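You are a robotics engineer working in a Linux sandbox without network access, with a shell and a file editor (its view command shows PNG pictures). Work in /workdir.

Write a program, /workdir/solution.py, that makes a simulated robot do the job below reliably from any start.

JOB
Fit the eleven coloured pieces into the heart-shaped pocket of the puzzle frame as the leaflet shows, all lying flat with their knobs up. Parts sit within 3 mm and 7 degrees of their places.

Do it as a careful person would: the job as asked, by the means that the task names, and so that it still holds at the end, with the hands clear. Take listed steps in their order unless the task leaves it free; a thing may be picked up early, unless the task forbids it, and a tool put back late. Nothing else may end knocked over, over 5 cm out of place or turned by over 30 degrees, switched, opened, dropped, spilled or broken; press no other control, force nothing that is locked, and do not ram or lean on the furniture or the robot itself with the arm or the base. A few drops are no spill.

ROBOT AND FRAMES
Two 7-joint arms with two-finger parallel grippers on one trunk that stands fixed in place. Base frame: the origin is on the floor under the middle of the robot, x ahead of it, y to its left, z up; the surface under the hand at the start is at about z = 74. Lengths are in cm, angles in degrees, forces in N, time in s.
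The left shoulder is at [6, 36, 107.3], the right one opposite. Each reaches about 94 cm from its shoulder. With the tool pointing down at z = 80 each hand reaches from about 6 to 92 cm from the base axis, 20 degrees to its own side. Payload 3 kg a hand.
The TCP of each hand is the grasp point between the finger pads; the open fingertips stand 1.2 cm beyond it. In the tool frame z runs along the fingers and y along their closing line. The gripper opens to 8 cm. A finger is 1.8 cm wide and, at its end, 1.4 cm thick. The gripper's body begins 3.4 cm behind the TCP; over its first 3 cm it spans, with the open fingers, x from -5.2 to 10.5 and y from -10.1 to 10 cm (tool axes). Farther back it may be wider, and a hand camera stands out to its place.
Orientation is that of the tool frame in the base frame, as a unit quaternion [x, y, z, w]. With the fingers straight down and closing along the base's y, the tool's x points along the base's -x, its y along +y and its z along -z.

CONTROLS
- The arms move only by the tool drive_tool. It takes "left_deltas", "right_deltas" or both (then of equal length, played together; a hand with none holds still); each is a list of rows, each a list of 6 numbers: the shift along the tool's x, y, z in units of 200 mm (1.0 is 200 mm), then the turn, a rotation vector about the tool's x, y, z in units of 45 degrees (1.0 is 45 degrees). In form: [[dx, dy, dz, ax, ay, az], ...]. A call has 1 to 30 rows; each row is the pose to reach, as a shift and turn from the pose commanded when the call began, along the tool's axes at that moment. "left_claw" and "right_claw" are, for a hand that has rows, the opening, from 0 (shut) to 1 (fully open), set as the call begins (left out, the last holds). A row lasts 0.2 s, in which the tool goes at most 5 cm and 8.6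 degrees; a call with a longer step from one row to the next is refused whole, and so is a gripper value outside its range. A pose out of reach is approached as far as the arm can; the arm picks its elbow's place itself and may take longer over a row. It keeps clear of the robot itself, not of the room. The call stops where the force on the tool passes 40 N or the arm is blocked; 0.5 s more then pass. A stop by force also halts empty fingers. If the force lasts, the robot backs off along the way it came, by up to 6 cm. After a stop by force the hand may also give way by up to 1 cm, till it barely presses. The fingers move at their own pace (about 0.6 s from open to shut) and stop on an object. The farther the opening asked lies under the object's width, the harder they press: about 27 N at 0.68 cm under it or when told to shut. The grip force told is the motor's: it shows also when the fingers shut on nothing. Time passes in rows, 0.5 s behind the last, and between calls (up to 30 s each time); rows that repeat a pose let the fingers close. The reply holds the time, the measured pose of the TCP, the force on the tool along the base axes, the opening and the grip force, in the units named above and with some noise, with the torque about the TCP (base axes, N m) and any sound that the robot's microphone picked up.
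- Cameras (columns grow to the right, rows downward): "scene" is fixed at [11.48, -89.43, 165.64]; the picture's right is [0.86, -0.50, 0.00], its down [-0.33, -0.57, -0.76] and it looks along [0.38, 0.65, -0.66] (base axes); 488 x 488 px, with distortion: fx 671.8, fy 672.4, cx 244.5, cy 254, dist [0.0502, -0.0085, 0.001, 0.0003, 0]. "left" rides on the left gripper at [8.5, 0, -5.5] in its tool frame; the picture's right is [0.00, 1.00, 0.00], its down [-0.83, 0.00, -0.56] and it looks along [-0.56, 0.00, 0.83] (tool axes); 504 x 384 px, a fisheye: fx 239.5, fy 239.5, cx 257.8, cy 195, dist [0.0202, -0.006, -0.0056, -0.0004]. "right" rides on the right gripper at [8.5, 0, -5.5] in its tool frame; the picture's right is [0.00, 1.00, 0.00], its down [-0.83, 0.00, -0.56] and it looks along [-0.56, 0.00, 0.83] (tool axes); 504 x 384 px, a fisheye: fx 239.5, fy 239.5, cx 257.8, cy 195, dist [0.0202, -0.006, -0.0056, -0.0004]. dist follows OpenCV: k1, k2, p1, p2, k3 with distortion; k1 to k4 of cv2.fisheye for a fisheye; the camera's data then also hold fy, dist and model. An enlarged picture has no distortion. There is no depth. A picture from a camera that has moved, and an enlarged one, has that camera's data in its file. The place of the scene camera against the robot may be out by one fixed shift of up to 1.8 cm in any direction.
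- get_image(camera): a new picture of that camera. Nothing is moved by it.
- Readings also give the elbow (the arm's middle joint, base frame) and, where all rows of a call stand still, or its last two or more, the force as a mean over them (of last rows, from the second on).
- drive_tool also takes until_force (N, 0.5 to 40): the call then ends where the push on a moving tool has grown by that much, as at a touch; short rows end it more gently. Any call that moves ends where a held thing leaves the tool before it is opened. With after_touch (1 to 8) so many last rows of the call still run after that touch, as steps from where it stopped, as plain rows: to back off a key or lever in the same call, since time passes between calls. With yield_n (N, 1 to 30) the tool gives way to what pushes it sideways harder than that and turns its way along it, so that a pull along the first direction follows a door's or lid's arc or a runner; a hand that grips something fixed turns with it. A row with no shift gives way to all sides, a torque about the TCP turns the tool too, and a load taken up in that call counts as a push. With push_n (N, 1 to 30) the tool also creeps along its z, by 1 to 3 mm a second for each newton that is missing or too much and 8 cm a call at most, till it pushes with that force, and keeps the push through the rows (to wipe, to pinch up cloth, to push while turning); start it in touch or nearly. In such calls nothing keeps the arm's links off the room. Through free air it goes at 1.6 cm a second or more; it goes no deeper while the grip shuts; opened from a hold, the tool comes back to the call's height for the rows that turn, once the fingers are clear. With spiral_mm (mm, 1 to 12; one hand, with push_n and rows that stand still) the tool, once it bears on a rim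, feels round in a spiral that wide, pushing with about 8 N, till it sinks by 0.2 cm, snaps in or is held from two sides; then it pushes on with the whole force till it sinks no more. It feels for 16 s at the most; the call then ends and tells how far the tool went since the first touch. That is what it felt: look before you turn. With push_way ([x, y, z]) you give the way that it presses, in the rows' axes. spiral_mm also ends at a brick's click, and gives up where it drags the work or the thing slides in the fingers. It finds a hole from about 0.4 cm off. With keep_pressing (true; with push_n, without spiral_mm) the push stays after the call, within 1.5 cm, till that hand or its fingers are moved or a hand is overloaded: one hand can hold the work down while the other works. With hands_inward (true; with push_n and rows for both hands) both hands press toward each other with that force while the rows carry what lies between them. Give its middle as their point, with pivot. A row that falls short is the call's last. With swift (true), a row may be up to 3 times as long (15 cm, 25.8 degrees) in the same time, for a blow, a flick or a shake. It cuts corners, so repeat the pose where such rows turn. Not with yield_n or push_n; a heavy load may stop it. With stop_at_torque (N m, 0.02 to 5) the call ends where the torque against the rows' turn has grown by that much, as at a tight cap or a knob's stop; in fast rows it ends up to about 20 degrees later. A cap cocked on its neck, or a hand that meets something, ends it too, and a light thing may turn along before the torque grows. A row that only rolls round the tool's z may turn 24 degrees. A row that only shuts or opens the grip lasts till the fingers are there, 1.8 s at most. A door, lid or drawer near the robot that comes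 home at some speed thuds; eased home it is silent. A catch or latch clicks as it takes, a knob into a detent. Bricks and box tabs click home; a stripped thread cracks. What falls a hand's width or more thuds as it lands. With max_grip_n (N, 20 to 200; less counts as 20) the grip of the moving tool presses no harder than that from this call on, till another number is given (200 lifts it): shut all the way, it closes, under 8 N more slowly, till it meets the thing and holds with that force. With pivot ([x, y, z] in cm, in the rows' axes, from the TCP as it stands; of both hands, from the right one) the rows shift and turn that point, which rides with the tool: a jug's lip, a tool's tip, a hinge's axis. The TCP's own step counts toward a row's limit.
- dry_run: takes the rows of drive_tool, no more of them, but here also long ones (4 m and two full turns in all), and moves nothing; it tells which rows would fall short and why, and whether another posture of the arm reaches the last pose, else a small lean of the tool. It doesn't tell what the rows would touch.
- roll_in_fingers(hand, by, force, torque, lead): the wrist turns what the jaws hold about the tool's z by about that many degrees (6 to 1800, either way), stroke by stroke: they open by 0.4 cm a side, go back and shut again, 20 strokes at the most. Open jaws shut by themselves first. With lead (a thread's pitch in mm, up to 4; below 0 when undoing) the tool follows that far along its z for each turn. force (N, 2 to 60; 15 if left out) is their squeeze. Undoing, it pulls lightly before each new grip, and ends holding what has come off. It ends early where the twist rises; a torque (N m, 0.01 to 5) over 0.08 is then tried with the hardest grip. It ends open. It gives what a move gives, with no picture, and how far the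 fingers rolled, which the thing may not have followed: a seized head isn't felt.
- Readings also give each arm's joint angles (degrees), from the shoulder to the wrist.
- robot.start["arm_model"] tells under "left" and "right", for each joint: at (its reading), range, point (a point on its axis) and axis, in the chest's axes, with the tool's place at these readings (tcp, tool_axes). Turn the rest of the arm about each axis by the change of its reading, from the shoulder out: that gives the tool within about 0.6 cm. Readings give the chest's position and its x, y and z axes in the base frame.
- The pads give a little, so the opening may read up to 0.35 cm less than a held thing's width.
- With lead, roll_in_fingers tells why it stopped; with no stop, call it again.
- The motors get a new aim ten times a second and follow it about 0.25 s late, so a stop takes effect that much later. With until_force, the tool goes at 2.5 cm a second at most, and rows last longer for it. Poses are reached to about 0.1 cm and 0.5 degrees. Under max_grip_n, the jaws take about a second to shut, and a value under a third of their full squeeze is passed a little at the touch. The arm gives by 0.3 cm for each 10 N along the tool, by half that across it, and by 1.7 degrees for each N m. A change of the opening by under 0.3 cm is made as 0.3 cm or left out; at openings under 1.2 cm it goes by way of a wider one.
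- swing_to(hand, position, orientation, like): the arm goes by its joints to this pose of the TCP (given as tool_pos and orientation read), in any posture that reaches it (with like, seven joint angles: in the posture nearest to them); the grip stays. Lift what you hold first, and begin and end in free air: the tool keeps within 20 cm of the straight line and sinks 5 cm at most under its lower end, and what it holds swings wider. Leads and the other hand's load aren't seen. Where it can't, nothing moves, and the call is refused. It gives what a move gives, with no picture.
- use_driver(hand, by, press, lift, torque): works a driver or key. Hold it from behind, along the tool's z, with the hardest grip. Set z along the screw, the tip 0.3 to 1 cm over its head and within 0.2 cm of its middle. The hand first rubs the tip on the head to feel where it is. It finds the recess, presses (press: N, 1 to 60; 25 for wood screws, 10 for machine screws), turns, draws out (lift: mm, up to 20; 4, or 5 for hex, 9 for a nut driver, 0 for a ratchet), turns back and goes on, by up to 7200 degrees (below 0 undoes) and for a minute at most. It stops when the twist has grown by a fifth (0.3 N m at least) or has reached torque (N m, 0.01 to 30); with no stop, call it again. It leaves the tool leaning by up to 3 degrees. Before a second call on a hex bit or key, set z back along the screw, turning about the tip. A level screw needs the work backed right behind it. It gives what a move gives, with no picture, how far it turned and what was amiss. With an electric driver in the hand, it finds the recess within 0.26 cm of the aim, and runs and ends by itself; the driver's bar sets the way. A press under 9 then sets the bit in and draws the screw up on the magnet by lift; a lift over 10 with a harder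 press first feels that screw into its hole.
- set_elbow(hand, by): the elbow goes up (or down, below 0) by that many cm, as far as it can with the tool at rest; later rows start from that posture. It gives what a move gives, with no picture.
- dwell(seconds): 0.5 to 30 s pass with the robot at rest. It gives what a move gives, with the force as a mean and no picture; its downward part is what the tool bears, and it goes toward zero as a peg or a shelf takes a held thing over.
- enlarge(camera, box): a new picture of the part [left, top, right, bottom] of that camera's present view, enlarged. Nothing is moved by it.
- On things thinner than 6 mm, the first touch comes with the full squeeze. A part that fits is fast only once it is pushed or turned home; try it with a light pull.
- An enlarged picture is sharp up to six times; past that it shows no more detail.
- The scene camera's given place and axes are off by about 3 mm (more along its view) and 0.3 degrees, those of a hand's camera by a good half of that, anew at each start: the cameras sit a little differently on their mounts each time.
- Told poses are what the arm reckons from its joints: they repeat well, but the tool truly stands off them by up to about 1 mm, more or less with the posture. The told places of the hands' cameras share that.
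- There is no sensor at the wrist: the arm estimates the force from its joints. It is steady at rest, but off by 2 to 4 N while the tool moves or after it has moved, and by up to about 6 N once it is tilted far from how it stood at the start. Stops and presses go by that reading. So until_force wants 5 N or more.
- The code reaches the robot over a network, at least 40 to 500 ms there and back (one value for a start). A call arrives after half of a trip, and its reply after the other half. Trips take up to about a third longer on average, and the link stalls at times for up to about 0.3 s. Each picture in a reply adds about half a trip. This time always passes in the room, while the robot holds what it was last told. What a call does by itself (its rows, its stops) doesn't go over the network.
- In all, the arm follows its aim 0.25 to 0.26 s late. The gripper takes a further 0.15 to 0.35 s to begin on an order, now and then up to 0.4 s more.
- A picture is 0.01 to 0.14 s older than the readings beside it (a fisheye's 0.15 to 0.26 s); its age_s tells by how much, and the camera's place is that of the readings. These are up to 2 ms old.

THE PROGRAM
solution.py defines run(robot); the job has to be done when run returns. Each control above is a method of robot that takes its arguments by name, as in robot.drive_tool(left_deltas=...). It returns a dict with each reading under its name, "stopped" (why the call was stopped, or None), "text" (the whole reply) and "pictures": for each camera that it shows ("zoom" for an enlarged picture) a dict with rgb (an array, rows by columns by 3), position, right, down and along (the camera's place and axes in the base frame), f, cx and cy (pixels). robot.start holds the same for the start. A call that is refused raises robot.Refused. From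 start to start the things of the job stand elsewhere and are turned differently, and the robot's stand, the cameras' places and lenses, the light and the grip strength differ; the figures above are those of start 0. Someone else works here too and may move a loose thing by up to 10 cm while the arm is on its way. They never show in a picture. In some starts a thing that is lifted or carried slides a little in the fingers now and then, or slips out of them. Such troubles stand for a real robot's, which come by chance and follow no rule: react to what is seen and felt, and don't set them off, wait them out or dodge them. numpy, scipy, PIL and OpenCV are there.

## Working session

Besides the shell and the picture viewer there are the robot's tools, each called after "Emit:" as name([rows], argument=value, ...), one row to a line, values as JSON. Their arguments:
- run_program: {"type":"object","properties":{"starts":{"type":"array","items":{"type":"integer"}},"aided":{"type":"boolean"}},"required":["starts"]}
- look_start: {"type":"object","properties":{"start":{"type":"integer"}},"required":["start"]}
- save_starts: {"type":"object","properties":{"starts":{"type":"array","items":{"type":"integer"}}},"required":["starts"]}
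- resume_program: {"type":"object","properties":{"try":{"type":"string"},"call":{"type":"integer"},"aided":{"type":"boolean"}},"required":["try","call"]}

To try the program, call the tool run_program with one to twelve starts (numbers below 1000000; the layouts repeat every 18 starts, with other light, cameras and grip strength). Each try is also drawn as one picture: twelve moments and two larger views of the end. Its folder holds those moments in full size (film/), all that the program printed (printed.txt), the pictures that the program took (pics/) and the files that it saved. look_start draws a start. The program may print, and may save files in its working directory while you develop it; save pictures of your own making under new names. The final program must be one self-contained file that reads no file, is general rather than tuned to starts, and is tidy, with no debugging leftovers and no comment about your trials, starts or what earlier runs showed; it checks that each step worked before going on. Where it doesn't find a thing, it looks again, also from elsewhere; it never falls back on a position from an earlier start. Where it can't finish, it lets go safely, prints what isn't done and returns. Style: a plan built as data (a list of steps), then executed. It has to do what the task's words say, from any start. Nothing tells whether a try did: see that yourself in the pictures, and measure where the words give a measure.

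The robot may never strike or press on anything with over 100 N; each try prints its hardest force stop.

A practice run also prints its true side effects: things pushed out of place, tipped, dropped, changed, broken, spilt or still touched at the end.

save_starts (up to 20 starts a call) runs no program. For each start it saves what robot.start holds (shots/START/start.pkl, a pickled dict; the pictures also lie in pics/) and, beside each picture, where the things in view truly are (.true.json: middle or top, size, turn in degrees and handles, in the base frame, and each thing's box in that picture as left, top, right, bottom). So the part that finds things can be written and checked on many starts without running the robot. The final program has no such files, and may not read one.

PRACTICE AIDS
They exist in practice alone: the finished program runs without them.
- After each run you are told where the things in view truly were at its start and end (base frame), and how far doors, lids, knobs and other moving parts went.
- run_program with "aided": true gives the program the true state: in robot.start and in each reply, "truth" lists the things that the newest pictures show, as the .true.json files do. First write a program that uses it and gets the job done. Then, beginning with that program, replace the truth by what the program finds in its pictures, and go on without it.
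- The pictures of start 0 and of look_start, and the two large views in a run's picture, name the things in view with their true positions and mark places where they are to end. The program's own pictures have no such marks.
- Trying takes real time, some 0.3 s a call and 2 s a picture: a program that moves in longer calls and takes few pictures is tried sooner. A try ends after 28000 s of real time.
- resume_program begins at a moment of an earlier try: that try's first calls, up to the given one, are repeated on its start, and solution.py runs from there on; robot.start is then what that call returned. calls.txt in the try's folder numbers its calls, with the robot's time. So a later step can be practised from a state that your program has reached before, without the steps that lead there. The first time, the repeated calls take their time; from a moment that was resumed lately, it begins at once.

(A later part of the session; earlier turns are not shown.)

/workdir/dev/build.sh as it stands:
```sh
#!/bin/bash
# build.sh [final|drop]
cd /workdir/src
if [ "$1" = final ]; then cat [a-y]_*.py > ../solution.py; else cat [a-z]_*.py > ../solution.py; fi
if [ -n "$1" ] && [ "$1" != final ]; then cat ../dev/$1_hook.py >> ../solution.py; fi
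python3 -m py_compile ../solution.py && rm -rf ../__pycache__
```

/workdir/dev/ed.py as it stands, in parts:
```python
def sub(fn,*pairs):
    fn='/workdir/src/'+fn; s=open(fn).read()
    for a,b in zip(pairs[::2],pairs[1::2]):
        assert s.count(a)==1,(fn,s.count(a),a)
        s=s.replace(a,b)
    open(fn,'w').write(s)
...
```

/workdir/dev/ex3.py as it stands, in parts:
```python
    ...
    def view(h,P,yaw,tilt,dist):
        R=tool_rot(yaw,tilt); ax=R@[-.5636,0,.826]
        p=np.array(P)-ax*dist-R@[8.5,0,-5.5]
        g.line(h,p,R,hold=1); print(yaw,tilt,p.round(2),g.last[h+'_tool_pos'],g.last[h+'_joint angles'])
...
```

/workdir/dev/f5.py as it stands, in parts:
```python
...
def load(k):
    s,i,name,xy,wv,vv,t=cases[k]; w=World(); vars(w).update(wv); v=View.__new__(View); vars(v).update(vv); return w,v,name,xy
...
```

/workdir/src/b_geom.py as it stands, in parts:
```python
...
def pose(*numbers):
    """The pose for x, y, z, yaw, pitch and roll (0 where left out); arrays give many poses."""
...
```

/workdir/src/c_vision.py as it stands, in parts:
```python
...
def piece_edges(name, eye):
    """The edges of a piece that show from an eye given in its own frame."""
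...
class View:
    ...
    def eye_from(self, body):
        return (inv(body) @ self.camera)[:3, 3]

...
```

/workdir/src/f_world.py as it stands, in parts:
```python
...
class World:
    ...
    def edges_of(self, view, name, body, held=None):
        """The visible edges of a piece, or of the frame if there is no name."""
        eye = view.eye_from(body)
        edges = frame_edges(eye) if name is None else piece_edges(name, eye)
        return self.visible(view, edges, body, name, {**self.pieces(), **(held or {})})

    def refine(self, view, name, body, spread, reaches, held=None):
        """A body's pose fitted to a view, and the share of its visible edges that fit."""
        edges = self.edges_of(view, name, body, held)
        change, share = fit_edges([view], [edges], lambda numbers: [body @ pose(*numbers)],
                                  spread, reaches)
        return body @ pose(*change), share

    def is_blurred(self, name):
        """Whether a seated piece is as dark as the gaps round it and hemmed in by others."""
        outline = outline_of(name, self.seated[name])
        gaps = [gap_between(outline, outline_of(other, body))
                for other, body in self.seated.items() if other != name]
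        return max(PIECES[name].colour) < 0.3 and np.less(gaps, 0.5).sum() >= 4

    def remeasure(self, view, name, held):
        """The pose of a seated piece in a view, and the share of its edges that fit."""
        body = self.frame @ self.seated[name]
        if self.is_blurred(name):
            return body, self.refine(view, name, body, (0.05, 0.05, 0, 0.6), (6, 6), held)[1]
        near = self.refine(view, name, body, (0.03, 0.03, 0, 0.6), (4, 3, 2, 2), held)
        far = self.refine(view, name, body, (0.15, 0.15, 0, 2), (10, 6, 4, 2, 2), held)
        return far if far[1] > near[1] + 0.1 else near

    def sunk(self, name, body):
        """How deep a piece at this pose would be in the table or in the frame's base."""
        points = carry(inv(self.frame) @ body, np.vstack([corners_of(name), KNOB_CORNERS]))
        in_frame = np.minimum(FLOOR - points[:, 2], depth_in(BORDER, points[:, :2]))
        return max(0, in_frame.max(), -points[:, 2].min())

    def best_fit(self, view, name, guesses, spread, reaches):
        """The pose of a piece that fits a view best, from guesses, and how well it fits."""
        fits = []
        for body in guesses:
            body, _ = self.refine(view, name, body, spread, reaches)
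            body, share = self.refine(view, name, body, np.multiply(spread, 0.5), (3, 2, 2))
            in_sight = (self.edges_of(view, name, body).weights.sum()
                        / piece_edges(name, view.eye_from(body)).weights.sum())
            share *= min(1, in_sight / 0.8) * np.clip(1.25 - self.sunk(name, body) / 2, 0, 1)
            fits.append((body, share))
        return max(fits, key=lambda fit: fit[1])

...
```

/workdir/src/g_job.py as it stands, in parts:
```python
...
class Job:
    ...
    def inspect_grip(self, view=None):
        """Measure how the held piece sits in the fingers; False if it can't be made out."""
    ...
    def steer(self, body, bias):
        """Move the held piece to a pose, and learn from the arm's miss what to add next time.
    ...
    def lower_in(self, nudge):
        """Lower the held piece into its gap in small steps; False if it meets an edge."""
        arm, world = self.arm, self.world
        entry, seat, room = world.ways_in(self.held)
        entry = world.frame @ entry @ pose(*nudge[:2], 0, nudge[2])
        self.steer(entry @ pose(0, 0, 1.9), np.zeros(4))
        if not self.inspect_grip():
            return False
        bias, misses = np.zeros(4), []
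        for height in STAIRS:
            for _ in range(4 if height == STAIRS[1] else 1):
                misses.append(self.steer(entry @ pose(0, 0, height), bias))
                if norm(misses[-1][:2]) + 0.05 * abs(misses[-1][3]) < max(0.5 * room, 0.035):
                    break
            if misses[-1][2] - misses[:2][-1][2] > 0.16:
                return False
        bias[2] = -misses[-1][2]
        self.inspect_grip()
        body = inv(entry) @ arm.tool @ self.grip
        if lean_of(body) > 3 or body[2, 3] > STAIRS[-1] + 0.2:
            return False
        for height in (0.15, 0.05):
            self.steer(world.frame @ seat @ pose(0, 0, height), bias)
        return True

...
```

```bash
cd /workdir/dev; cat > j4.py <<'E'
exec(open('ed.py').read())
sub('/workdir/src/f_world.py','''    def refine(self, view, name, body, spread, reaches, held=None):''','''    def in_sight(self, view, name, body, held=None):
        """The share of a piece's edges that nothing hides."""
        return (self.edges_of(view, name, body, held).weights.sum()
                / piece_edges(name, view.eye_from(body)).weights.sum())

    def refine(self, view, name, body, spread, reaches, held=None):''',
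'''        body = self.frame @ self.seated[name]
        if self.is_blurred(name):''','''        body = self.frame @ self.seated[name]
        if self.in_sight(view, name, body, held) < 0.35:
            return body, 0.0
        if self.is_blurred(name):''',
'''            in_sight = (self.edges_of(view, name, body).weights.sum()
                        / piece_edges(name, view.eye_from(body)).weights.sum())
            share *= min(1, in_sight / 0.8) * np.clip(1.25 - self.sunk(name, body) / 2, 0, 1)
''','''            share *= min(1, self.in_sight(view, name, body) / 0.8)
            share *= np.clip(1.25 - self.sunk(name, body) / 2, 0, 1)
''')
sub('/workdir/src/g_job.py','''        self.steer(entry @ pose(0, 0, 1.9), np.zeros(4))
        if not self.inspect_grip():
            return False
        bias, misses = np.zeros(4), []
''','''        bias, misses = np.zeros(4), []
        bias[2] -= self.steer(entry @ pose(0, 0, 1.9), np.zeros(4))[2]
        if not self.inspect_grip():
            return False
''','''        bias[2] = -misses[-1][2]
''','''        bias[2] -= misses[-1][2]
''')
E
cat ed.py; python3 j4.py; cat > j5.py <<'E'
exec(open('lib.py').read())
import collections
O=pickle.load(open('j2_0.pkl','rb'))+pickle.load(open('j2_1.pkl','rb'))
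R=collections.defaultdict(lambda: collections.defaultdict(dict))
for o in O: R[o['run']][o['i']][o['n']]=o
for run,V in sorted(R.items()):
    ids=sorted(V)[-2:]
    def ok(o): return o['e']/o['t'], max(o['near'],o['far'] if o['far']>o['near']+.1 else 0)
    t={n:[ok(V[i][n]) for i in ids] for n in V[ids[-1]]}
    lo=min(t,key=lambda n:max(s for s,_ in t[n])); ls=min(t,key=lambda n:max(sh*(s>=.35) for s,sh in t[n]))
    print(run,'least seen',lo,np.round(t[lo],2).tolist(),'lowest share',ls,np.round(t[ls],2).tolist())
E
python3 j5.py
```

```text
def sub(fn,*pairs):
    fn='/workdir/src/'+fn; s=open(fn).read()
    for a,b in zip(pairs[::2],pairs[1::2]):
        assert s.count(a)==1,(fn,s.count(a),a)
        s=s.replace(a,b)
    open(fn,'w').write(s)
def between_marks(fn,a,b,new):
    fn='/workdir/src/'+fn; s=open(fn).read(); assert s.count(a)==1,(a,s.count(a)); i=s.index(a); j=s.index(b,i+1) if b else len(s)
    open(fn,'w').write(s[:i]+new+s[j:])
018_start24 least seen orange [[0.73, 0.85], [0.79, 0.88]] lowest share orange [[0.73, 0.85], [0.79, 0.88]]
018_start50 least seen black [[0.82, 0.94], [0.83, 0.85]] lowest share teal [[0.83, 0.85], [0.63, 0.84]]
018_start51 least seen teal [[0.81, 0.8], [0.63, 0.85]] lowest share teal [[0.81, 0.8], [0.63, 0.85]]
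018_start52 least seen brown [[0.74, 0.76], [0.79, 0.88]] lowest share red [[0.79, 0.84], [0.88, 0.7]]
018_start53 least seen teal [[0.78, 0.84], [0.79, 0.94]] lowest share red [[0.87, 0.71], [0.82, 0.89]]
018_start54 least seen pink [[0.78, 1.0], [0.69, 1.0]] lowest share blue [[1.0, 0.87], [0.74, 0.87]]
018_start55 least seen pink [[0.77, 0.99], [0.78, 0.99]] lowest share green [[0.87, 0.84], [0.88, 0.81]]
018_start60 least seen brown [[0.72, 0.96], [0.69, 0.75]] lowest share red [[0.88, 0.74], [0.8, 0.78]]
020_start56 least seen brown [[0.77, 0.95], [0.81, 0.96]] lowest share red [[1.0, 0.89], [1.0, 0.8]]
020_start57 least seen blue [[0.77, 0.97], [0.82, 0.82]] lowest share red [[1.0, 0.69], [0.8, 0.85]]
020_start58 least seen purple [[0.83, 0.84], [0.81, 0.9]] lowest share green [[1.0, 0.6], [0.81, 0.65]]
020_start59 least seen pink [[0.78, 0.99], [0.83, 0.99]] lowest share teal [[0.84, 0.84], [0.84, 0.82]]
020_start61 least seen blue [[0.82, 0.92], [0.82, 0.82]] lowest share red [[1.0, 0.68], [0.78, 0.82]]
020_start62 least seen black [[0.77, 0.95], [0.82, 0.68]] lowest share teal [[1.0, 0.74], [0.61, 0.84]]
020_start63 least seen yellow [[0.73, 0.96], [0.75, 0.94]] lowest share brown [[0.95, 0.74], [1.0, 0.72]]
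020_start64 least seen black [[0.56, 0.9], [0.54, 0.77]] lowest share black [[0.56, 0.9], [0.54, 0.77]]
020_start65 least seen brown [[0.77, 0.93], [0.81, 0.95]] lowest share red [[1.0, 0.82], [1.0, 0.78]]
020_start66 least seen pink [[0.77, 1.0], [0.83, 0.99]] lowest share red [[0.94, 0.84], [0.88, 0.7]]
020_start67 least seen pink [[0.78, 0.99], [0.79, 0.97]] lowest share teal [[0.84, 0.87], [0.84, 0.87]]
020_start68 least seen black [[0.81, 0.9], [0.83, 0.85]] lowest share orange [[0.86, 0.85], [0.8, 0.85]]Traceback (most recent call last):
  File "/workdir/dev/j4.py", line 2, in <module>
    sub('/workdir/src/f_world.py','''    def refine(self, view, name, body, spread, reaches, held=None):''','''    def in_sight(self, view, name, body, held=None):
    ~~~^^^^^^^^^^^^^^^^^^^^^^^^^^^^^^^^^^^^^^^^^^^^^^^^^^^^^^^^^^^^^^^^^^^^^^^^^^^^^^^^^^^^^^^^^^^^^^^^^^^^^^^^^^^^^^^^^^^^^^^^^^^^^^^^^^^^^^^^^^^^^^^^^^^^^^^^^^^^
            """The share of a piece's edges that nothing hides."""
            ^^^^^^^^^^^^^^^^^^^^^^^^^^^^^^^^^^^^^^^^^^^^^^^^^^^^^^
    ...<13 lines>...
                share *= np.clip(1.25 - self.sunk(name, body) / 2, 0, 1)
                ^^^^^^^^^^^^^^^^^^^^^^^^^^^^^^^^^^^^^^^^^^^^^^^^^^^^^^^^
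    ''')
    ^^^^
  File "<string>", line 2, in sub
FileNotFoundError: [Errno 2] No such file or directory: '/workdir/src//workdir/src/f_world.py'
```

```bash
cd /workdir/dev; sed -i "s#/workdir/src/##" j4.py && python3 j4.py && ./build.sh && grep -n "def lower_in" -A 26 ../src/g_job.py; cat ../src/d_survey.py
```

```text
484:    def lower_in(self, nudge):
485-        """Lower the held piece into its gap in small steps; False if it meets an edge."""
486-        arm, world = self.arm, self.world
487-        entry, seat, room = world.ways_in(self.held)
488-        entry = world.frame @ entry @ pose(*nudge[:2], 0, nudge[2])
489-        bias, misses = np.zeros(4), []
490-        bias[2] -= self.steer(entry @ pose(0, 0, 1.9), np.zeros(4))[2]
491-        if not self.inspect_grip():
492-            return False
493-        for height in STAIRS:
494-            for _ in range(4 if height == STAIRS[1] else 1):
495-                misses.append(self.steer(entry @ pose(0, 0, height), bias))
496-                if norm(misses[-1][:2]) + 0.05 * abs(misses[-1][3]) < max(0.5 * room, 0.035):
497-                    break
498-            if misses[-1][2] - misses[:2][-1][2] > 0.16:
499-                return False
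500-        bias[2] -= misses[-1][2]
501-        self.inspect_grip()
502-        body = inv(entry) @ arm.tool @ self.grip
503-        if lean_of(body) > 3 or body[2, 3] > STAIRS[-1] + 0.2:
504-            return False
505-        for height in (0.15, 0.05):
506-            self.steer(world.frame @ seat @ pose(0, 0, height), bias)
507-        return True
508-
509-    def insert(self):
510-        """Carry the held piece to the frame and put it in its place."""


# --------------------------------------------------------------------- The table from above

CELL = 0.25
MAP_X, MAP_Y = np.arange(24, 112, CELL), np.arange(-72, 72, CELL)


def table_map(views, z, screens=()):
    """The level z from above, in multiples of the table's colour (1 where no view shows it)."""
    points = at_height(grid(MAP_X, MAP_Y), z)
    shades, nearest = np.ones(points.shape, np.float32), np.full(len(points), np.inf)
    for view in views:
        seen = view.shows(points) & ~hidden(view.eye, points, screens, 0.5)
        distance = np.where(seen, norm(points - view.eye, axis=1), np.inf)
        colours = view.colours(view.pixels(points))
        colours /= np.median(colours[distance <= np.percentile(distance[seen], 60)], axis=0)
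        shades[distance < nearest] = colours[distance < nearest]
        nearest = np.minimum(nearest, distance)
    return shades.reshape(len(MAP_X), len(MAP_Y), 3)


def best_match(feature, pattern, radius, yaws):
    """Score, x, y and yaw at which a pattern fits a map of values from 0 to 1 best.

    pattern(xy) gives the points that should read 1 and those that should read 0.
    """
    span = np.arange(-radius, radius + CELL / 2, CELL)
    padded = np.pad(feature.astype(np.float32), len(span) // 2)
    high, low = pattern(grid(span, span))
    upright = (high / high.sum() - low / low.sum()).reshape(len(span), -1).astype(np.float32)
    found = []
    for yaw in yaws:
        turn = cv2.getRotationMatrix2D((len(span) // 2,) * 2, float(yaw), 1)
        template = cv2.warpAffine(upright, turn, upright.shape)
        _, score, _, (j, i) = cv2.minMaxLoc(cv2.matchTemplate(padded, template, cv2.TM_CCORR))
        found.append((score, MAP_X[i], MAP_Y[j], yaw))
    return max(found)


def spot_frame(views, table):
    """The frame's rough pose, by its pale top round the pocket; None if it doesn't show."""
    def pattern(xy):
        border, pocket = depth_in(BORDER, xy), depth_in(HEART, xy)
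        return (border > 0) & (pocket < 0), (np.abs(border + 1) < 1) | (np.abs(pocket - 1.5) < 1.5)

    pale = ((table_map(views, table + RIM).min(2) - 1.05) / 0.25).clip(0, 1)
    score, x, y, yaw = best_match(pale, pattern, 17, range(-180, 180, 3))
    return pose(x, y, table, yaw) if score > 0.45 else None


def spot_leaflet(views, table):
    """The leaflet's pose, by the warm white along its foot; None if it doesn't show."""
    def pattern(xy):
        x, y = xy[:, 0], np.abs(xy[:, 1]) - LEAFLET_WIDTH / 2
        foot = (x > 0) & (x < 1.5)
        return foot & (y < 0), (x > -1.5) & (x < 0) & (y < 0) | foot & (y > 0) & (y < 4)

    shades = table_map(views, table)
    warmth = shades[..., 0] / (shades[..., 2] + 1e-3)
    paper = ((warmth - 1.02) / 0.1).clip(0, 1) * (shades[..., 2] > 0.6)
    score, x, y, yaw = best_match(paper, pattern, 26, range(-30, 31))
    return pose(x, y, table, yaw) if score > 0.3 else None


def patches_in(mask, doubts, width):
    """Doubt, x and y of the piece-sized patches that are left when narrower parts are cut off."""
    mask = cv2.morphologyEx(mask, cv2.MORPH_OPEN, np.ones((width, width)))
    count, labels, stats, middles = cv2.connectedComponentsWithStats(mask)
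    lengths, areas = stats[:, 2:4].max(1) * CELL, stats[:, 4] * CELL ** 2
    return [(np.median(doubts[labels == label]) + (np.log(areas[label] / 17) / 0.4) ** 2,
             *(middles[label, ::-1] * CELL + (MAP_X[0], MAP_Y[0])))
            for label in range(1, count) if areas[label] > 4 and lengths[label] < 11]


def spot_pieces(views, table, screens, sides):
    """For each piece the middles of the patches of its colour, the likeliest first."""
    shades = table_map(views, table + THICKNESS, screens)
    sheen = cv2.medianBlur((100 * shades).clip(0, 255).astype(np.uint8), 41) / 100
    changes = (colour_change(shades, colour)
               for colour in [piece.colour for piece in PIECES.values()] + [(1, 1, 1), sheen])
    doubts = np.array([change.var(2) / 0.01 + change.mean(2) ** 2 / 0.06 for change in changes])
    spots = {name: [] for name in PIECES}
    for name, doubt in zip(PIECES, doubts):
        mask = (doubt <= doubts.min(0).clip(None, 12)).astype(np.uint8)
        mask = cv2.morphologyEx(mask, cv2.MORPH_CLOSE, np.ones((3, 3)))
        for _, *spot in sorted(patches_in(mask, doubt, 3) + patches_in(mask, doubt + 4, 7)):
            if sides[0] < spot[1] < sides[1] and all(norm(spot - at) > 2 for at in spots[name]):
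                spots[name].append(np.array(spot))
    return spots
```

Emit:
run_program(starts=[78,69,70,71,72,73,74,75,76,77,80,96])

```text
start 78: the program ran to its end; ended at 646 s after 445 calls; force stops 0; side effects: none; picture: runs/021_start78/film.png
truly, at the start (base frame, cm): puzzle frame middle [75.6, -10.1, 74.9], turned -90.0 degrees; puzzle piece middle [90.3, 12.0, 75.5], turned -40.0 degrees; puzzle piece middle [75.3, -40.9, 75.5], turned -103.0 degrees; puzzle piece middle [76.7, 18.3, 75.5], turned 78.0 degrees; puzzle piece middle [76.0, -30.0, 75.5], turned -158.0 degrees; puzzle piece middle [84.9, -37.0, 75.5], turned -139.0 degrees; puzzle piece middle [64.5, -28.3, 75.5], turned -80.0 degrees; puzzle piece middle [63.0, 9.6, 75.5], turned 163.0 degrees; puzzle piece middle [66.1, -41.1, 75.5], turned -20.0 degrees; puzzle piece middle [63.6, 24.3, 75.5], turned -59.0 degrees; puzzle piece middle [85.6, 21.4, 75.5], turned -128.0 degrees; puzzle piece middle [75.1, 31.1, 75.5], turned 89.0 degrees
truly, at the end (base frame, cm): puzzle frame middle [75.6, -10.1, 74.9], turned -90.0 degrees; puzzle piece middle [81.1, -7.9, 76.6], turned -90.0 degrees; puzzle piece middle [80.8, -12.6, 76.6], turned -89.0 degrees; puzzle piece middle [81.3, -3.8, 76.6], turned -89.0 degrees; puzzle piece middle [80.4, -16.6, 76.6], turned -90.0 degrees; puzzle piece middle [76.9, -4.2, 76.6], turned -90.0 degrees; puzzle piece middle [77.1, -15.1, 76.6], turned -90.0 degrees; puzzle piece middle [77.4, -9.4, 76.6], turned -90.0 degrees; puzzle piece middle [73.8, -6.4, 76.6], turned -90.0 degrees; puzzle piece middle [73.2, -14.3, 76.6], turned -90.0 degrees; puzzle piece middle [74.1, -10.6, 76.6], turned -90.0 degrees; puzzle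 piece middle [70.3, -9.9, 76.6], turned -90.0 degrees
fit black: the black piece isn't where it was
brown: 0.6 mm and 0.0 degrees off
blue: 1.2 mm and 0.2 degrees off
black: 0.3 mm and 0.0 degrees off
pink: 0.5 mm and 0.0 degrees off
orange: 1.1 mm and 0.2 degrees off
white: 0.4 mm and 0.5 degrees off
green: 0.2 mm and 0.1 degrees off
purple: 0.7 mm and 0.7 degrees off
teal: 0.8 mm and 0.5 degrees off
yellow: 1.1 mm and 0.2 degrees off
red: 0.2 mm and 0.3 degrees off
All eleven pieces lie in their places.
real 954 s, cpu 69 s {'clock': 645.9, 'n': 445, 'elbowleft': 37.2, 'lowleft': 105.0, 'elbowright': 40.6, 'lowright': 110.9, 'share': 0.7}

start 69: the program ran to its end; ended at 731 s after 476 calls; force stops 0; side effects: none; picture: runs/021_start69/film.png
truly, at the start (base frame, cm): puzzle frame middle [69.4, -11.4, 74.9], turned -73.0 degrees; puzzle piece middle [78.0, 8.5, 75.5], turned -84.0 degrees; puzzle piece middle [72.2, -47.7, 75.5], turned 160.0 degrees; puzzle piece middle [46.1, 8.7, 75.5], turned -107.0 degrees; puzzle piece middle [41.6, -21.4, 75.5], turned 76.0 degrees; puzzle piece middle [83.3, -40.5, 75.5], turned 105.0 degrees; puzzle piece middle [42.2, -37.3, 75.5], turned -18.0 degrees; puzzle piece middle [77.1, 27.9, 75.5], turned 47.0 degrees; puzzle piece middle [70.4, -30.1, 75.5], turned 116.0 degrees; puzzle piece middle [55.4, 26.1, 75.5], turned -120.0 degrees; puzzle piece middle [64.4, 6.3, 75.5], turned 10.0 degrees; puzzle piece middle [77.3, 18.2, 75.5], turned 44.0 degrees
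truly, at the end (base frame, cm): puzzle frame middle [69.4, -11.4, 74.9], turned -73.0 degrees; puzzle piece middle [73.9, -7.8, 76.6], turned -74.0 degrees; puzzle piece middle [75.0, -12.3, 76.6], turned -73.0 degrees; puzzle piece middle [73.0, -3.8, 76.6], turned -72.0 degrees; puzzle piece middle [75.8, -16.2, 76.6], turned -73.0 degrees; puzzle piece middle [68.9, -5.4, 76.6], turned -73.0 degrees; puzzle piece middle [72.2, -15.8, 76.6], turned -73.0 degrees; puzzle piece middle [70.7, -10.3, 76.6], turned -74.0 degrees; puzzle piece middle [66.5, -8.4, 76.6], turned -73.0 degrees; puzzle piece middle [68.3, -16.2, 76.6], turned -73.0 degrees; puzzle piece middle [68.0, -12.4, 76.6], turned -74.0 degrees; puzzle piece middle [64.2, -12.8, 76.6], turned -73.0 degrees
fit black: the right hand stopped short: stopped in row 10 (right hand): the held thing left the tool; the commanded pose is now the measured one
fit pink: the left hand stopped short: stopped in row 14 (left hand): the held thing left the tool; the commanded pose is now the measured one
fit yellow: the right hand stopped short: stopped in row 11 (right hand): the held thing left the tool; the commanded pose is now the measured one
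brown: 0.5 mm and 0.0 degrees off
blue: 0.6 mm and 0.1 degrees off
black: 1.3 mm and 0.4 degrees off
pink: 0.5 mm and 0.1 degrees off
orange: 0.7 mm and 0.0 degrees off
white: 1.3 mm and 0.6 degrees off
green: 0.5 mm and 0.1 degrees off
purple: 0.6 mm and 0.4 degrees off
teal: 0.5 mm and 1.1 degrees off
yellow: 1.0 mm and 0.1 degrees off
red: 0.9 mm and 0.3 degrees off
All eleven pieces lie in their places.
real 1016 s, cpu 77 s {'clock': 730.7, 'n': 476, 'elbowleft': 37.4, 'lowleft': 111.3, 'elbowright': 38.6, 'lowright': 112.7, 'share': 0.8}

start 70: the program ran to its end; ended at 514 s after 372 calls; force stops 0; side effects: none; picture: runs/021_start70/film.png
truly, at the start (base frame, cm): puzzle frame middle [63.9, -10.9, 74.9], turned -92.0 degrees; puzzle piece middle [92.4, 18.7, 75.5], turned 121.0 degrees; puzzle piece middle [80.0, -38.6, 75.5], turned -178.0 degrees; puzzle piece middle [56.1, 5.4, 75.5], turned 41.0 degrees; puzzle piece middle [70.0, -31.1, 75.5], turned -178.0 degrees; puzzle piece middle [78.1, -30.1, 75.5], turned -109.0 degrees; puzzle piece middle [59.7, -34.7, 75.5], turned -77.0 degrees; puzzle piece middle [47.6, -2.8, 75.5], turned 114.0 degrees; puzzle piece middle [41.5, -34.7, 75.5], turned 141.0 degrees; puzzle piece middle [57.0, 20.0, 75.5], turned -169.0 degrees; puzzle piece middle [77.9, 13.2, 75.5], turned -179.0 degrees; puzzle piece middle [64.8, 9.6, 75.5], turned -80.0 degrees
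truly, at the end (base frame, cm): puzzle frame middle [63.9, -10.9, 74.9], turned -92.0 degrees; puzzle piece middle [69.4, -8.9, 76.6], turned -93.0 degrees; puzzle piece middle [68.8, -13.5, 76.6], turned -92.0 degrees; puzzle piece middle [69.9, -4.8, 76.6], turned -91.0 degrees; puzzle piece middle [68.3, -17.5, 76.6], turned -93.0 degrees; puzzle piece middle [65.5, -4.9, 76.6], turned -92.0 degrees; puzzle piece middle [65.0, -15.8, 76.6], turned -92.0 degrees; puzzle piece middle [65.6, -10.1, 76.6], turned -92.0 degrees; puzzle piece middle [62.2, -7.0, 76.6], turned -92.0 degrees; puzzle piece middle [61.2, -14.8, 76.6], turned -92.0 degrees; puzzle piece middle [62.3, -11.2, 76.6], turned -92.0 degrees; puzzle piece middle [58.6, -10.3, 76.6], turned -92.0 degrees
brown: 0.7 mm and 0.1 degrees off
blue: 0.5 mm and 0.0 degrees off
black: 1.2 mm and 0.3 degrees off
pink: 1.4 mm and 0.2 degrees off
orange: 0.5 mm and 0.0 degrees off
white: 1.1 mm and 0.1 degrees off
green: 1.7 mm and 0.3 degrees off
purple: 1.1 mm and 1.0 degrees off
teal: 1.1 mm and 1.3 degrees off
yellow: 1.4 mm and 0.3 degrees off
red: 0.7 mm and 0.5 degrees off
All eleven pieces lie in their places.
real 770 s, cpu 40 s {'clock': 513.9, 'n': 372, 'elbowleft': 37.2, 'lowleft': 105.0, 'elbowright': 37.8, 'lowright': 116.3, 'share': 0.9}

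start 71: the program ran to its end; ended at 480 s after 357 calls; force stops 0; side effects: none; picture: runs/021_start71/film.png
truly, at the start (base frame, cm): puzzle frame middle [64.4, -7.2, 74.9], turned -81.0 degrees; puzzle piece middle [52.3, 17.6, 75.5], turned 82.0 degrees; puzzle piece middle [44.0, -40.2, 75.5], turned -92.0 degrees; puzzle piece middle [43.5, -13.1, 75.5], turned -104.0 degrees; puzzle piece middle [63.8, -45.3, 75.5], turned -165.0 degrees; puzzle piece middle [77.5, -31.7, 75.5], turned -22.0 degrees; puzzle piece middle [60.6, -27.5, 75.5], turned -2.0 degrees; puzzle piece middle [54.8, 26.3, 75.5], turned -92.0 degrees; puzzle piece middle [52.9, -29.2, 75.5], turned -100.0 degrees; puzzle piece middle [57.9, 9.3, 75.5], turned 172.0 degrees; puzzle piece middle [74.6, 14.7, 75.5], turned 59.0 degrees; puzzle piece middle [74.2, 32.3, 75.5], turned 132.0 degrees; leaflet middle [94.1, -5.2, 87.3], turned -95.0 degrees
truly, at the end (base frame, cm): puzzle frame middle [64.4, -7.2, 74.9], turned -81.0 degrees; puzzle piece middle [69.5, -4.3, 76.6], turned -81.0 degrees; puzzle piece middle [69.9, -8.9, 76.6], turned -81.0 degrees; puzzle piece middle [69.1, -0.2, 76.6], turned -80.0 degrees; puzzle piece middle [70.2, -12.9, 76.6], turned -81.0 degrees; puzzle piece middle [64.8, -1.1, 76.6], turned -81.0 degrees; puzzle piece middle [66.5, -11.9, 76.6], turned -81.0 degrees; puzzle piece middle [66.0, -6.1, 76.6], turned -81.0 degrees; puzzle piece middle [62.0, -3.7, 76.6], turned -81.0 degrees; puzzle piece middle [62.6, -11.7, 76.6], turned -81.0 degrees; puzzle piece middle [63.0, -7.8, 76.6], turned -81.0 degrees; puzzle piece middle [59.2, -7.8, 76.6], turned -81.0 degrees
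brown: 0.3 mm and 0.0 degrees off
blue: 0.4 mm and 0.0 degrees off
black: 0.7 mm and 0.3 degrees off
pink: 1.2 mm and 0.2 degrees off
orange: 0.5 mm and 0.1 degrees off
white: 0.9 mm and 0.1 degrees off
green: 2.2 mm and 0.3 degrees off
purple: 0.9 mm and 1.0 degrees off
teal: 0.3 mm and 0.6 degrees off
yellow: 1.6 mm and 0.0 degrees off
red: 0.9 mm and 0.5 degrees off
All eleven pieces lie in their places.
real 716 s, cpu 31 s {'clock': 480.2, 'n': 357, 'elbowleft': 37.2, 'lowleft': 118.5, 'elbowright': 37.5, 'lowright': 119.3, 'share': 0.9}

start 72: the program ran to its end; ended at 571 s after 360 calls; force stops 0; side effects: none; picture: runs/021_start72/film.png
truly, at the start (base frame, cm): puzzle frame middle [64.6, 5.7, 74.9], turned -95.0 degrees; puzzle piece middle [83.7, 21.2, 75.5], turned -160.0 degrees; puzzle piece middle [62.2, -15.5, 75.5], turned -19.0 degrees; puzzle piece middle [44.7, 11.5, 75.5], turned -172.0 degrees; puzzle piece middle [75.1, -14.9, 75.5], turned -150.0 degrees; puzzle piece middle [45.1, -16.7, 75.5], turned 58.0 degrees; puzzle piece middle [77.4, -25.3, 75.5], turned -84.0 degrees; puzzle piece middle [40.1, 27.8, 75.5], turned 147.0 degrees; puzzle piece middle [56.2, -31.4, 75.5], turned 75.0 degrees; puzzle piece middle [39.4, 19.3, 75.5], turned -161.0 degrees; puzzle piece middle [54.6, 38.2, 75.5], turned -162.0 degrees; puzzle piece middle [58.8, 26.6, 75.5], turned -81.0 degrees
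truly, at the end (base frame, cm): puzzle frame middle [64.6, 5.7, 74.9], turned -95.0 degrees; puzzle piece middle [70.0, 7.3, 76.6], turned -95.0 degrees; puzzle piece middle [69.5, 2.7, 76.6], turned -95.0 degrees; puzzle piece middle [70.7, 11.4, 76.6], turned -95.0 degrees; puzzle piece middle [68.8, -1.2, 76.6], turned -95.0 degrees; puzzle piece middle [66.4, 11.5, 76.6], turned -95.0 degrees; puzzle piece middle [65.6, 0.5, 76.6], turned -95.0 degrees; puzzle piece middle [66.2, 6.3, 76.6], turned -95.0 degrees; puzzle piece middle [63.1, 9.6, 76.6], turned -95.0 degrees; puzzle piece middle [61.7, 1.8, 76.6], turned -95.0 degrees; puzzle piece middle [62.9, 5.4, 76.6], turned -95.0 degrees; puzzle piece middle [59.3, 6.4, 76.6], turned -95.0 degrees
brown: 0.6 mm and 0.0 degrees off
blue: 0.5 mm and 0.1 degrees off
black: 1.3 mm and 0.3 degrees off
pink: 0.9 mm and 0.2 degrees off
orange: 0.5 mm and 0.0 degrees off
white: 1.4 mm and 0.0 degrees off
green: 0.3 mm and 0.0 degrees off
purple: 0.4 mm and 0.5 degrees off
teal: 0.7 mm and 0.2 degrees off
yellow: 1.1 mm and 0.0 degrees off
red: 1.4 mm and 0.1 degrees off
All eleven pieces lie in their places.
real 812 s, cpu 31 s {'clock': 571.0, 'n': 360, 'elbowleft': 37.8, 'lowleft': 108.2, 'elbowright': 37.2, 'lowright': 117.2, 'share': 0.9}

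start 73: the program ran to its end; ended at 757 s after 465 calls; force stops 0; side effects: none; picture: runs/021_start73/film.png
truly, at the start (base frame, cm): puzzle frame middle [66.7, -0.3, 74.9], turned -91.0 degrees; puzzle piece middle [62.8, 30.3, 75.5], turned 155.0 degrees; puzzle piece middle [76.0, -22.7, 75.5], turned -117.0 degrees; puzzle piece middle [51.0, 1.3, 75.5], turned 152.0 degrees; puzzle piece middle [69.7, -36.5, 75.5], turned 14.0 degrees; puzzle piece middle [57.9, -39.7, 75.5], turned 96.0 degrees; puzzle piece middle [62.5, -23.7, 75.5], turned -47.0 degrees; puzzle piece middle [66.5, 20.1, 75.5], turned -158.0 degrees; puzzle piece middle [48.4, -23.5, 75.5], turned 133.0 degrees; puzzle piece middle [75.2, 34.3, 75.5], turned 90.0 degrees; puzzle piece middle [39.4, 27.9, 75.5], turned 14.0 degrees; puzzle piece middle [75.5, 19.3, 75.5], turned -40.0 degrees
truly, at the end (base frame, cm): puzzle frame middle [66.7, -0.3, 74.9], turned -91.0 degrees; puzzle piece middle [72.2, 1.8, 76.6], turned -90.0 degrees; puzzle piece middle [71.8, -2.8, 76.6], turned -91.0 degrees; puzzle piece middle [72.6, 5.8, 76.6], turned -89.0 degrees; puzzle piece middle [71.3, -6.8, 76.6], turned -92.0 degrees; puzzle piece middle [68.1, 5.6, 76.6], turned -90.0 degrees; puzzle piece middle [68.0, -5.2, 76.6], turned -91.0 degrees; puzzle piece middle [68.4, 0.5, 76.6], turned -91.0 degrees; puzzle piece middle [64.9, 3.5, 76.6], turned -91.0 degrees; puzzle piece middle [64.1, -4.4, 76.6], turned -91.0 degrees; puzzle piece middle [65.1, -0.7, 76.6], turned -91.0 degrees; puzzle piece middle [61.4, 0.0, 76.6], turned -91.0 degrees
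fit blue: the right hand stopped short: stopped in row 6 (right hand): the held thing left the tool; the commanded pose is now the measured one
fit teal: the left hand stopped short: stopped in row 6 (left hand): the held thing left the tool; the commanded pose is now the measured one
fit yellow: the right hand stopped short: stopped in row 6 (right hand): the held thing left the tool; the commanded pose is now the measured one
brown: 0.5 mm and 0.2 degrees off
blue: 0.8 mm and 0.3 degrees off
black: 0.9 mm and 0.1 degrees off
pink: 1.3 mm and 0.2 degrees off
orange: 1.4 mm and 0.1 degrees off
white: 0.8 mm and 0.0 degrees off
green: 1.6 mm and 0.9 degrees off
purple: 0.9 mm and 1.0 degrees off
teal: 0.1 mm and 1.2 degrees off
yellow: 1.2 mm and 0.1 degrees off
red: 0.6 mm and 0.2 degrees off
All eleven pieces lie in their places.
real 1047 s, cpu 80 s {'clock': 756.6, 'n': 465, 'elbowleft': 37.4, 'lowleft': 116.8, 'elbowright': 37.3, 'lowright': 116.3, 'share': 1.0}

start 74: the program ran to its end; ended at 513 s after 371 calls; force stops 0; side effects: none; picture: runs/021_start74/film.png
truly, at the start (base frame, cm): puzzle frame middle [72.9, -2.6, 74.9], turned -73.0 degrees; puzzle piece middle [70.4, 35.0, 75.5], turned -50.0 degrees; puzzle piece middle [73.9, -27.7, 75.5], turned -95.0 degrees; puzzle piece middle [58.0, 42.0, 75.5], turned 74.0 degrees; puzzle piece middle [45.5, -26.5, 75.5], turned 68.0 degrees; puzzle piece middle [78.7, -20.5, 75.5], turned -74.0 degrees; puzzle piece middle [76.3, -41.8, 75.5], turned 65.0 degrees; puzzle piece middle [68.1, 18.6, 75.5], turned -1.0 degrees; puzzle piece middle [53.7, -9.3, 75.5], turned -94.0 degrees; puzzle piece middle [47.3, 32.5, 75.5], turned -33.0 degrees; puzzle piece middle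 [72.6, 25.6, 75.5], turned 145.0 degrees; puzzle piece middle [86.4, 31.2, 75.5], turned 74.0 degrees
truly, at the end (base frame, cm): puzzle frame middle [72.9, -2.6, 74.9], turned -73.0 degrees; puzzle piece middle [77.6, 1.1, 76.6], turned -73.0 degrees; puzzle piece middle [78.5, -3.6, 76.6], turned -73.0 degrees; puzzle piece middle [76.6, 5.0, 76.6], turned -72.0 degrees; puzzle piece middle [79.4, -7.5, 76.6], turned -74.0 degrees; puzzle piece middle [72.5, 3.5, 76.6], turned -73.0 degrees; puzzle piece middle [75.6, -7.0, 76.6], turned -73.0 degrees; puzzle piece middle [74.4, -1.3, 76.6], turned -73.0 degrees; puzzle piece middle [70.1, 0.5, 76.6], turned -73.0 degrees; puzzle piece middle [71.7, -7.3, 76.6], turned -73.0 degrees; puzzle piece middle [71.6, -3.4, 76.6], turned -73.0 degrees; puzzle piece middle [67.8, -3.9, 76.6], turned -73.0 degrees
brown: 0.7 mm and 0.1 degrees off
blue: 0.7 mm and 0.0 degrees off
black: 1.1 mm and 0.5 degrees off
pink: 1.2 mm and 0.0 degrees off
orange: 0.5 mm and 0.0 degrees off
white: 1.0 mm and 0.1 degrees off
green: 1.3 mm and 0.1 degrees off
purple: 0.5 mm and 0.1 degrees off
teal: 1.0 mm and 1.2 degrees off
yellow: 1.3 mm and 0.3 degrees off
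red: 0.7 mm and 0.3 degrees off
All eleven pieces lie in their places.
real 786 s, cpu 29 s {'clock': 513.2, 'n': 371, 'elbowleft': 38.2, 'lowleft': 107.6, 'elbowright': 37.9, 'lowright': 107.9, 'share': 0.9}

start 75: the program ran to its end; ended at 876 s after 452 calls; force stops 0; side effects: none; picture: runs/021_start75/film.png
truly, at the start (base frame, cm): puzzle frame middle [65.6, 5.1, 74.9], turned -94.0 degrees; puzzle piece middle [72.6, 25.9, 75.5], turned -143.0 degrees; puzzle piece middle [59.3, -23.1, 75.5], turned 145.0 degrees; puzzle piece middle [44.5, 5.5, 75.5], turned 118.0 degrees; puzzle piece middle [48.7, -12.1, 75.5], turned -58.0 degrees; puzzle piece middle [85.1, -23.9, 75.5], turned -50.0 degrees; puzzle piece middle [45.6, -32.0, 75.5], turned 150.0 degrees; puzzle piece middle [86.3, 34.8, 75.5], turned 62.0 degrees; puzzle piece middle [74.0, -25.5, 75.5], turned 16.0 degrees; puzzle piece middle [48.1, 23.3, 75.5], turned 31.0 degrees; puzzle piece middle [61.8, 31.0, 75.5], turned -162.0 degrees; puzzle piece middle [75.1, 37.6, 75.5], turned -6.0 degrees
truly, at the end (base frame, cm): puzzle frame middle [65.6, 5.1, 74.9], turned -94.0 degrees; puzzle piece middle [71.3, 6.8, 76.6], turned -95.0 degrees; puzzle piece middle [70.6, 2.2, 76.6], turned -93.0 degrees; puzzle piece middle [71.8, 10.8, 76.6], turned -94.0 degrees; puzzle piece middle [69.9, -1.7, 76.6], turned -94.0 degrees; puzzle piece middle [67.4, 10.9, 76.6], turned -94.0 degrees; puzzle piece middle [66.6, 0.1, 76.6], turned -94.0 degrees; puzzle piece middle [67.4, 5.8, 76.6], turned -94.0 degrees; puzzle piece middle [64.1, 9.0, 76.6], turned -94.0 degrees; puzzle piece middle [62.8, 1.2, 76.6], turned -95.0 degrees; puzzle piece middle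 [64.0, 4.8, 76.6], turned -94.0 degrees; puzzle piece middle [60.3, 5.7, 76.6], turned -94.0 degrees
fit blue: the right hand stopped short: stopped in row 6 (right hand): the held thing left the tool; the commanded pose is now the measured one
fit white: the left hand stopped short: stopped in row 6 (left hand): the held thing left the tool; the commanded pose is now the measured one
fit white: the left hand stopped short: stopped in row 6 (left hand): the held thing left the tool; the commanded pose is now the measured one
brown: 0.9 mm and 0.0 degrees off
blue: 0.5 mm and 0.1 degrees off
black: 2.1 mm and 0.1 degrees off
pink: 1.2 mm and 0.4 degrees off
orange: 0.3 mm and 0.0 degrees off
white: 0.8 mm and 0.2 degrees off
green: 1.6 mm and 0.3 degrees off
purple: 0.6 mm and 1.1 degrees off
teal: 1.0 mm and 0.2 degrees off
yellow: 0.6 mm and 0.9 degrees off
red: 0.3 mm and 0.1 degrees off
All eleven pieces lie in their places.
real 1074 s, cpu 43 s {'clock': 875.4, 'n': 452, 'elbowleft': 38.7, 'lowleft': 110.3, 'elbowright': 37.2, 'lowright': 106.5, 'share': 0.8}

start 76: the program ran to its end; ended at 544 s after 428 calls; force stops 0; side effects: none; picture: runs/021_start76/film.png
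truly, at the start (base frame, cm): puzzle frame middle [69.5, -8.7, 74.9], turned -73.0 degrees; puzzle piece middle [73.7, 11.5, 75.5], turned 0.0 degrees; puzzle piece middle [75.5, -36.0, 75.5], turned 146.0 degrees; puzzle piece middle [61.7, 10.9, 75.5], turned 172.0 degrees; puzzle piece middle [63.0, -39.4, 75.5], turned -37.0 degrees; puzzle piece middle [48.6, -33.8, 75.5], turned 142.0 degrees; puzzle piece middle [47.2, -24.0, 75.5], turned 175.0 degrees; puzzle piece middle [50.1, 6.6, 75.5], turned -31.0 degrees; puzzle piece middle [60.4, -26.0, 75.5], turned 93.0 degrees; puzzle piece middle [51.7, 24.5, 75.5], turned -84.0 degrees; puzzle piece middle [80.4, 29.9, 75.5], turned 30.0 degrees; puzzle piece middle [47.4, 16.4, 75.5], turned -42.0 degrees
truly, at the end (base frame, cm): puzzle frame middle [69.5, -8.8, 74.9], turned -73.0 degrees; puzzle piece middle [74.1, -5.1, 76.6], turned -73.0 degrees; puzzle piece middle [75.2, -9.7, 76.6], turned -73.0 degrees; puzzle piece middle [73.2, -1.2, 76.6], turned -73.0 degrees; puzzle piece middle [76.0, -13.6, 76.6], turned -73.0 degrees; puzzle piece middle [69.1, -2.8, 76.6], turned -73.0 degrees; puzzle piece middle [72.3, -13.1, 76.6], turned -73.0 degrees; puzzle piece middle [70.8, -7.6, 76.6], turned -73.0 degrees; puzzle piece middle [66.6, -5.7, 76.6], turned -74.0 degrees; puzzle piece middle [68.3, -13.4, 76.6], turned -73.0 degrees; puzzle piece middle [68.0, -9.7, 76.6], turned -73.0 degrees; puzzle piece middle [64.3, -10.0, 76.6], turned -73.0 degrees
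brown: 0.9 mm and 0.1 degrees off
blue: 1.2 mm and 0.2 degrees off
black: 0.8 mm and 0.3 degrees off
pink: 0.7 mm and 0.0 degrees off
orange: 1.4 mm and 0.1 degrees off
white: 1.5 mm and 0.4 degrees off
green: 0.0 mm and 0.6 degrees off
purple: 0.7 mm and 0.4 degrees off
teal: 1.0 mm and 1.0 degrees off
yellow: 0.8 mm and 0.4 degrees off
red: 0.3 mm and 0.3 degrees off
All eleven pieces lie in their places.
real 854 s, cpu 33 s {'clock': 544.5, 'n': 428, 'elbowleft': 37.2, 'lowleft': 107.2, 'elbowright': 37.2, 'lowright': 116.0, 'share': 0.9}

start 77: the program ran to its end; ended at 567 s after 406 calls; force stops 0; side effects: none; picture: runs/021_start77/film.png
truly, at the start (base frame, cm): puzzle frame middle [69.4, -8.6, 74.9], turned -91.0 degrees; puzzle piece middle [86.0, 17.5, 75.5], turned 61.0 degrees; puzzle piece middle [74.8, -50.7, 75.5], turned -123.0 degrees; puzzle piece middle [66.8, 31.5, 75.5], turned 83.0 degrees; puzzle piece middle [75.9, -38.5, 75.5], turned 120.0 degrees; puzzle piece middle [84.6, -31.0, 75.5], turned 11.0 degrees; puzzle piece middle [56.6, -31.0, 75.5], turned 40.0 degrees; puzzle piece middle [72.6, 12.3, 75.5], turned -134.0 degrees; puzzle piece middle [61.0, -41.3, 75.5], turned -61.0 degrees; puzzle piece middle [84.8, 4.1, 75.5], turned 176.0 degrees; puzzle piece middle [70.2, 23.2, 75.5], turned 88.0 degrees; puzzle piece middle [50.9, 7.5, 75.5], turned -113.0 degrees
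truly, at the end (base frame, cm): puzzle frame middle [69.4, -8.6, 74.9], turned -91.0 degrees; puzzle piece middle [74.9, -6.5, 76.6], turned -91.0 degrees; puzzle piece middle [74.6, -11.2, 76.6], turned -91.0 degrees; puzzle piece middle [75.3, -2.5, 76.6], turned -90.0 degrees; puzzle piece middle [74.1, -15.2, 76.6], turned -92.0 degrees; puzzle piece middle [70.8, -2.7, 76.6], turned -91.0 degrees; puzzle piece middle [70.8, -13.6, 76.6], turned -91.0 degrees; puzzle piece middle [71.0, -7.9, 76.6], turned -91.0 degrees; puzzle piece middle [67.6, -4.8, 76.6], turned -91.0 degrees; puzzle piece middle [66.9, -12.8, 76.6], turned -91.0 degrees; puzzle piece middle [67.8, -9.0, 76.6], turned -91.0 degrees; puzzle piece middle [64.1, -8.3, 76.6], turned -91.0 degrees
fit teal: the left hand stopped short: stopped in row 10 (left hand): the held thing left the tool; the commanded pose is now the measured one
brown: 0.7 mm and 0.2 degrees off
blue: 0.3 mm and 0.2 degrees off
black: 0.6 mm and 0.7 degrees off
pink: 0.5 mm and 0.1 degrees off
orange: 0.9 mm and 0.1 degrees off
white: 1.4 mm and 0.0 degrees off
green: 1.0 mm and 0.4 degrees off
purple: 0.3 mm and 0.6 degrees off
teal: 0.4 mm and 1.1 degrees off
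yellow: 1.1 mm and 0.3 degrees off
red: 0.2 mm and 0.1 degrees off
All eleven pieces lie in their places.
real 848 s, cpu 44 s {'clock': 567.3, 'n': 406, 'elbowleft': 37.2, 'lowleft': 110.9, 'elbowright': 40.4, 'lowright': 102.1, 'share': 0.7}

start 80: the program ran to its end; ended at 563 s after 376 calls; force stops 0; side effects: none; picture: runs/021_start80/film.png
truly, at the start (base frame, cm): puzzle frame middle [69.7, 2.0, 74.9], turned -104.0 degrees; puzzle piece middle [73.4, 24.8, 75.5], turned 169.0 degrees; puzzle piece middle [60.8, -21.1, 75.5], turned -97.0 degrees; puzzle piece middle [51.5, 21.3, 75.5], turned -35.0 degrees; puzzle piece middle [77.5, -16.4, 75.5], turned 25.0 degrees; puzzle piece middle [56.5, -28.9, 75.5], turned -50.0 degrees; puzzle piece middle [78.3, -25.8, 75.5], turned 52.0 degrees; puzzle piece middle [65.7, 37.3, 75.5], turned 42.0 degrees; puzzle piece middle [43.8, -26.8, 75.5], turned -47.0 degrees; puzzle piece middle [55.4, 39.1, 75.5], turned 57.0 degrees; puzzle piece middle [84.5, 38.4, 75.5], turned 8.0 degrees; puzzle piece middle [89.3, 24.2, 75.5], turned 144.0 degrees
truly, at the end (base frame, cm): puzzle frame middle [69.7, 2.0, 74.9], turned -104.0 degrees; puzzle piece middle [75.5, 2.9, 76.6], turned -104.0 degrees; puzzle piece middle [74.1, -1.6, 76.6], turned -104.0 degrees; puzzle piece middle [76.8, 6.7, 76.6], turned -104.0 degrees; puzzle piece middle [72.8, -5.4, 76.6], turned -104.0 degrees; puzzle piece middle [72.4, 7.4, 76.6], turned -104.0 degrees; puzzle piece middle [69.8, -3.1, 76.6], turned -104.0 degrees; puzzle piece middle [71.5, 2.3, 76.6], turned -104.0 degrees; puzzle piece middle [68.9, 6.1, 76.6], turned -104.0 degrees; puzzle piece middle [66.3, -1.3, 76.6],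 turned -105.0 degrees; puzzle piece middle [68.0, 2.0, 76.6], turned -104.0 degrees; puzzle piece middle [64.5, 3.6, 76.6], turned -104.0 degrees
brown: 0.7 mm and 0.1 degrees off
blue: 0.2 mm and 0.1 degrees off
black: 0.9 mm and 0.2 degrees off
pink: 0.7 mm and 0.6 degrees off
orange: 0.8 mm and 0.7 degrees off
white: 0.3 mm and 0.2 degrees off
green: 0.5 mm and 0.1 degrees off
purple: 0.4 mm and 0.7 degrees off
teal: 0.4 mm and 0.5 degrees off
yellow: 0.6 mm and 0.0 degrees off
red: 0.5 mm and 0.2 degrees off
All eleven pieces lie in their places.
real 805 s, cpu 28 s {'clock': 562.6, 'n': 376, 'elbowleft': 37.3, 'lowleft': 109.3, 'elbowright': 37.2, 'lowright': 107.2, 'share': 0.9}

start 96: the program ran to its end; ended at 930 s after 518 calls; force stops 0; side effects: none; picture: runs/021_start96/film.png
truly, at the start (base frame, cm): puzzle frame middle [75.6, -10.1, 74.9], turned -90.0 degrees; puzzle piece middle [90.3, 12.0, 75.5], turned -40.0 degrees; puzzle piece middle [75.3, -40.9, 75.5], turned -103.0 degrees; puzzle piece middle [76.7, 18.3, 75.5], turned 78.0 degrees; puzzle piece middle [76.0, -30.0, 75.5], turned -158.0 degrees; puzzle piece middle [84.9, -37.0, 75.5], turned -139.0 degrees; puzzle piece middle [64.5, -28.3, 75.5], turned -80.0 degrees; puzzle piece middle [63.0, 9.6, 75.5], turned 163.0 degrees; puzzle piece middle [66.1, -41.1, 75.5], turned -20.0 degrees; puzzle piece middle [63.6, 24.3, 75.5], turned -59.0 degrees; puzzle piece middle [85.6, 21.4, 75.5], turned -128.0 degrees; puzzle piece middle [75.1, 31.1, 75.5], turned 89.0 degrees
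truly, at the end (base frame, cm): puzzle frame middle [75.6, -10.1, 74.9], turned -90.0 degrees; puzzle piece middle [81.2, -7.8, 76.6], turned -90.0 degrees; puzzle piece middle [80.8, -12.6, 76.6], turned -90.0 degrees; puzzle piece middle [81.3, -3.9, 76.6], turned -90.0 degrees; puzzle piece middle [80.4, -16.6, 76.6], turned -90.0 degrees; puzzle piece middle [76.9, -4.2, 76.6], turned -90.0 degrees; puzzle piece middle [77.1, -15.2, 76.6], turned -90.0 degrees; puzzle piece middle [77.4, -9.4, 76.6], turned -90.0 degrees; puzzle piece middle [73.8, -6.4, 76.6], turned -90.0 degrees; puzzle piece middle [73.2, -14.3, 76.6], turned -90.0 degrees; puzzle piece middle [74.0, -10.6, 76.6], turned -90.0 degrees; puzzle piece middle [70.3, -9.9, 76.6], turned -90.0 degrees
fit black: the left hand stopped short: stopped in row 6 (left hand): the held thing left the tool; the commanded pose is now the measured one
fit purple: the right hand stopped short: stopped in row 4 (right hand): the held thing left the tool; the commanded pose is now the measured one
brown: 0.8 mm and 0.1 degrees off
blue: 1.0 mm and 0.5 degrees off
black: 1.8 mm and 0.4 degrees off
pink: 0.5 mm and 0.0 degrees off
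orange: 1.5 mm and 0.2 degrees off
white: 0.6 mm and 0.2 degrees off
green: 0.5 mm and 0.4 degrees off
purple: 0.8 mm and 0.3 degrees off
teal: 0.6 mm and 0.6 degrees off
yellow: 1.1 mm and 0.2 degrees off
red: 0.9 mm and 0.4 degrees off
All eleven pieces lie in their places.
real 1282 s, cpu 79 s {'clock': 929.8, 'n': 518, 'elbowleft': 37.3, 'lowleft': 104.8, 'elbowright': 40.6, 'lowright': 110.6, 'share': 0.7}
```

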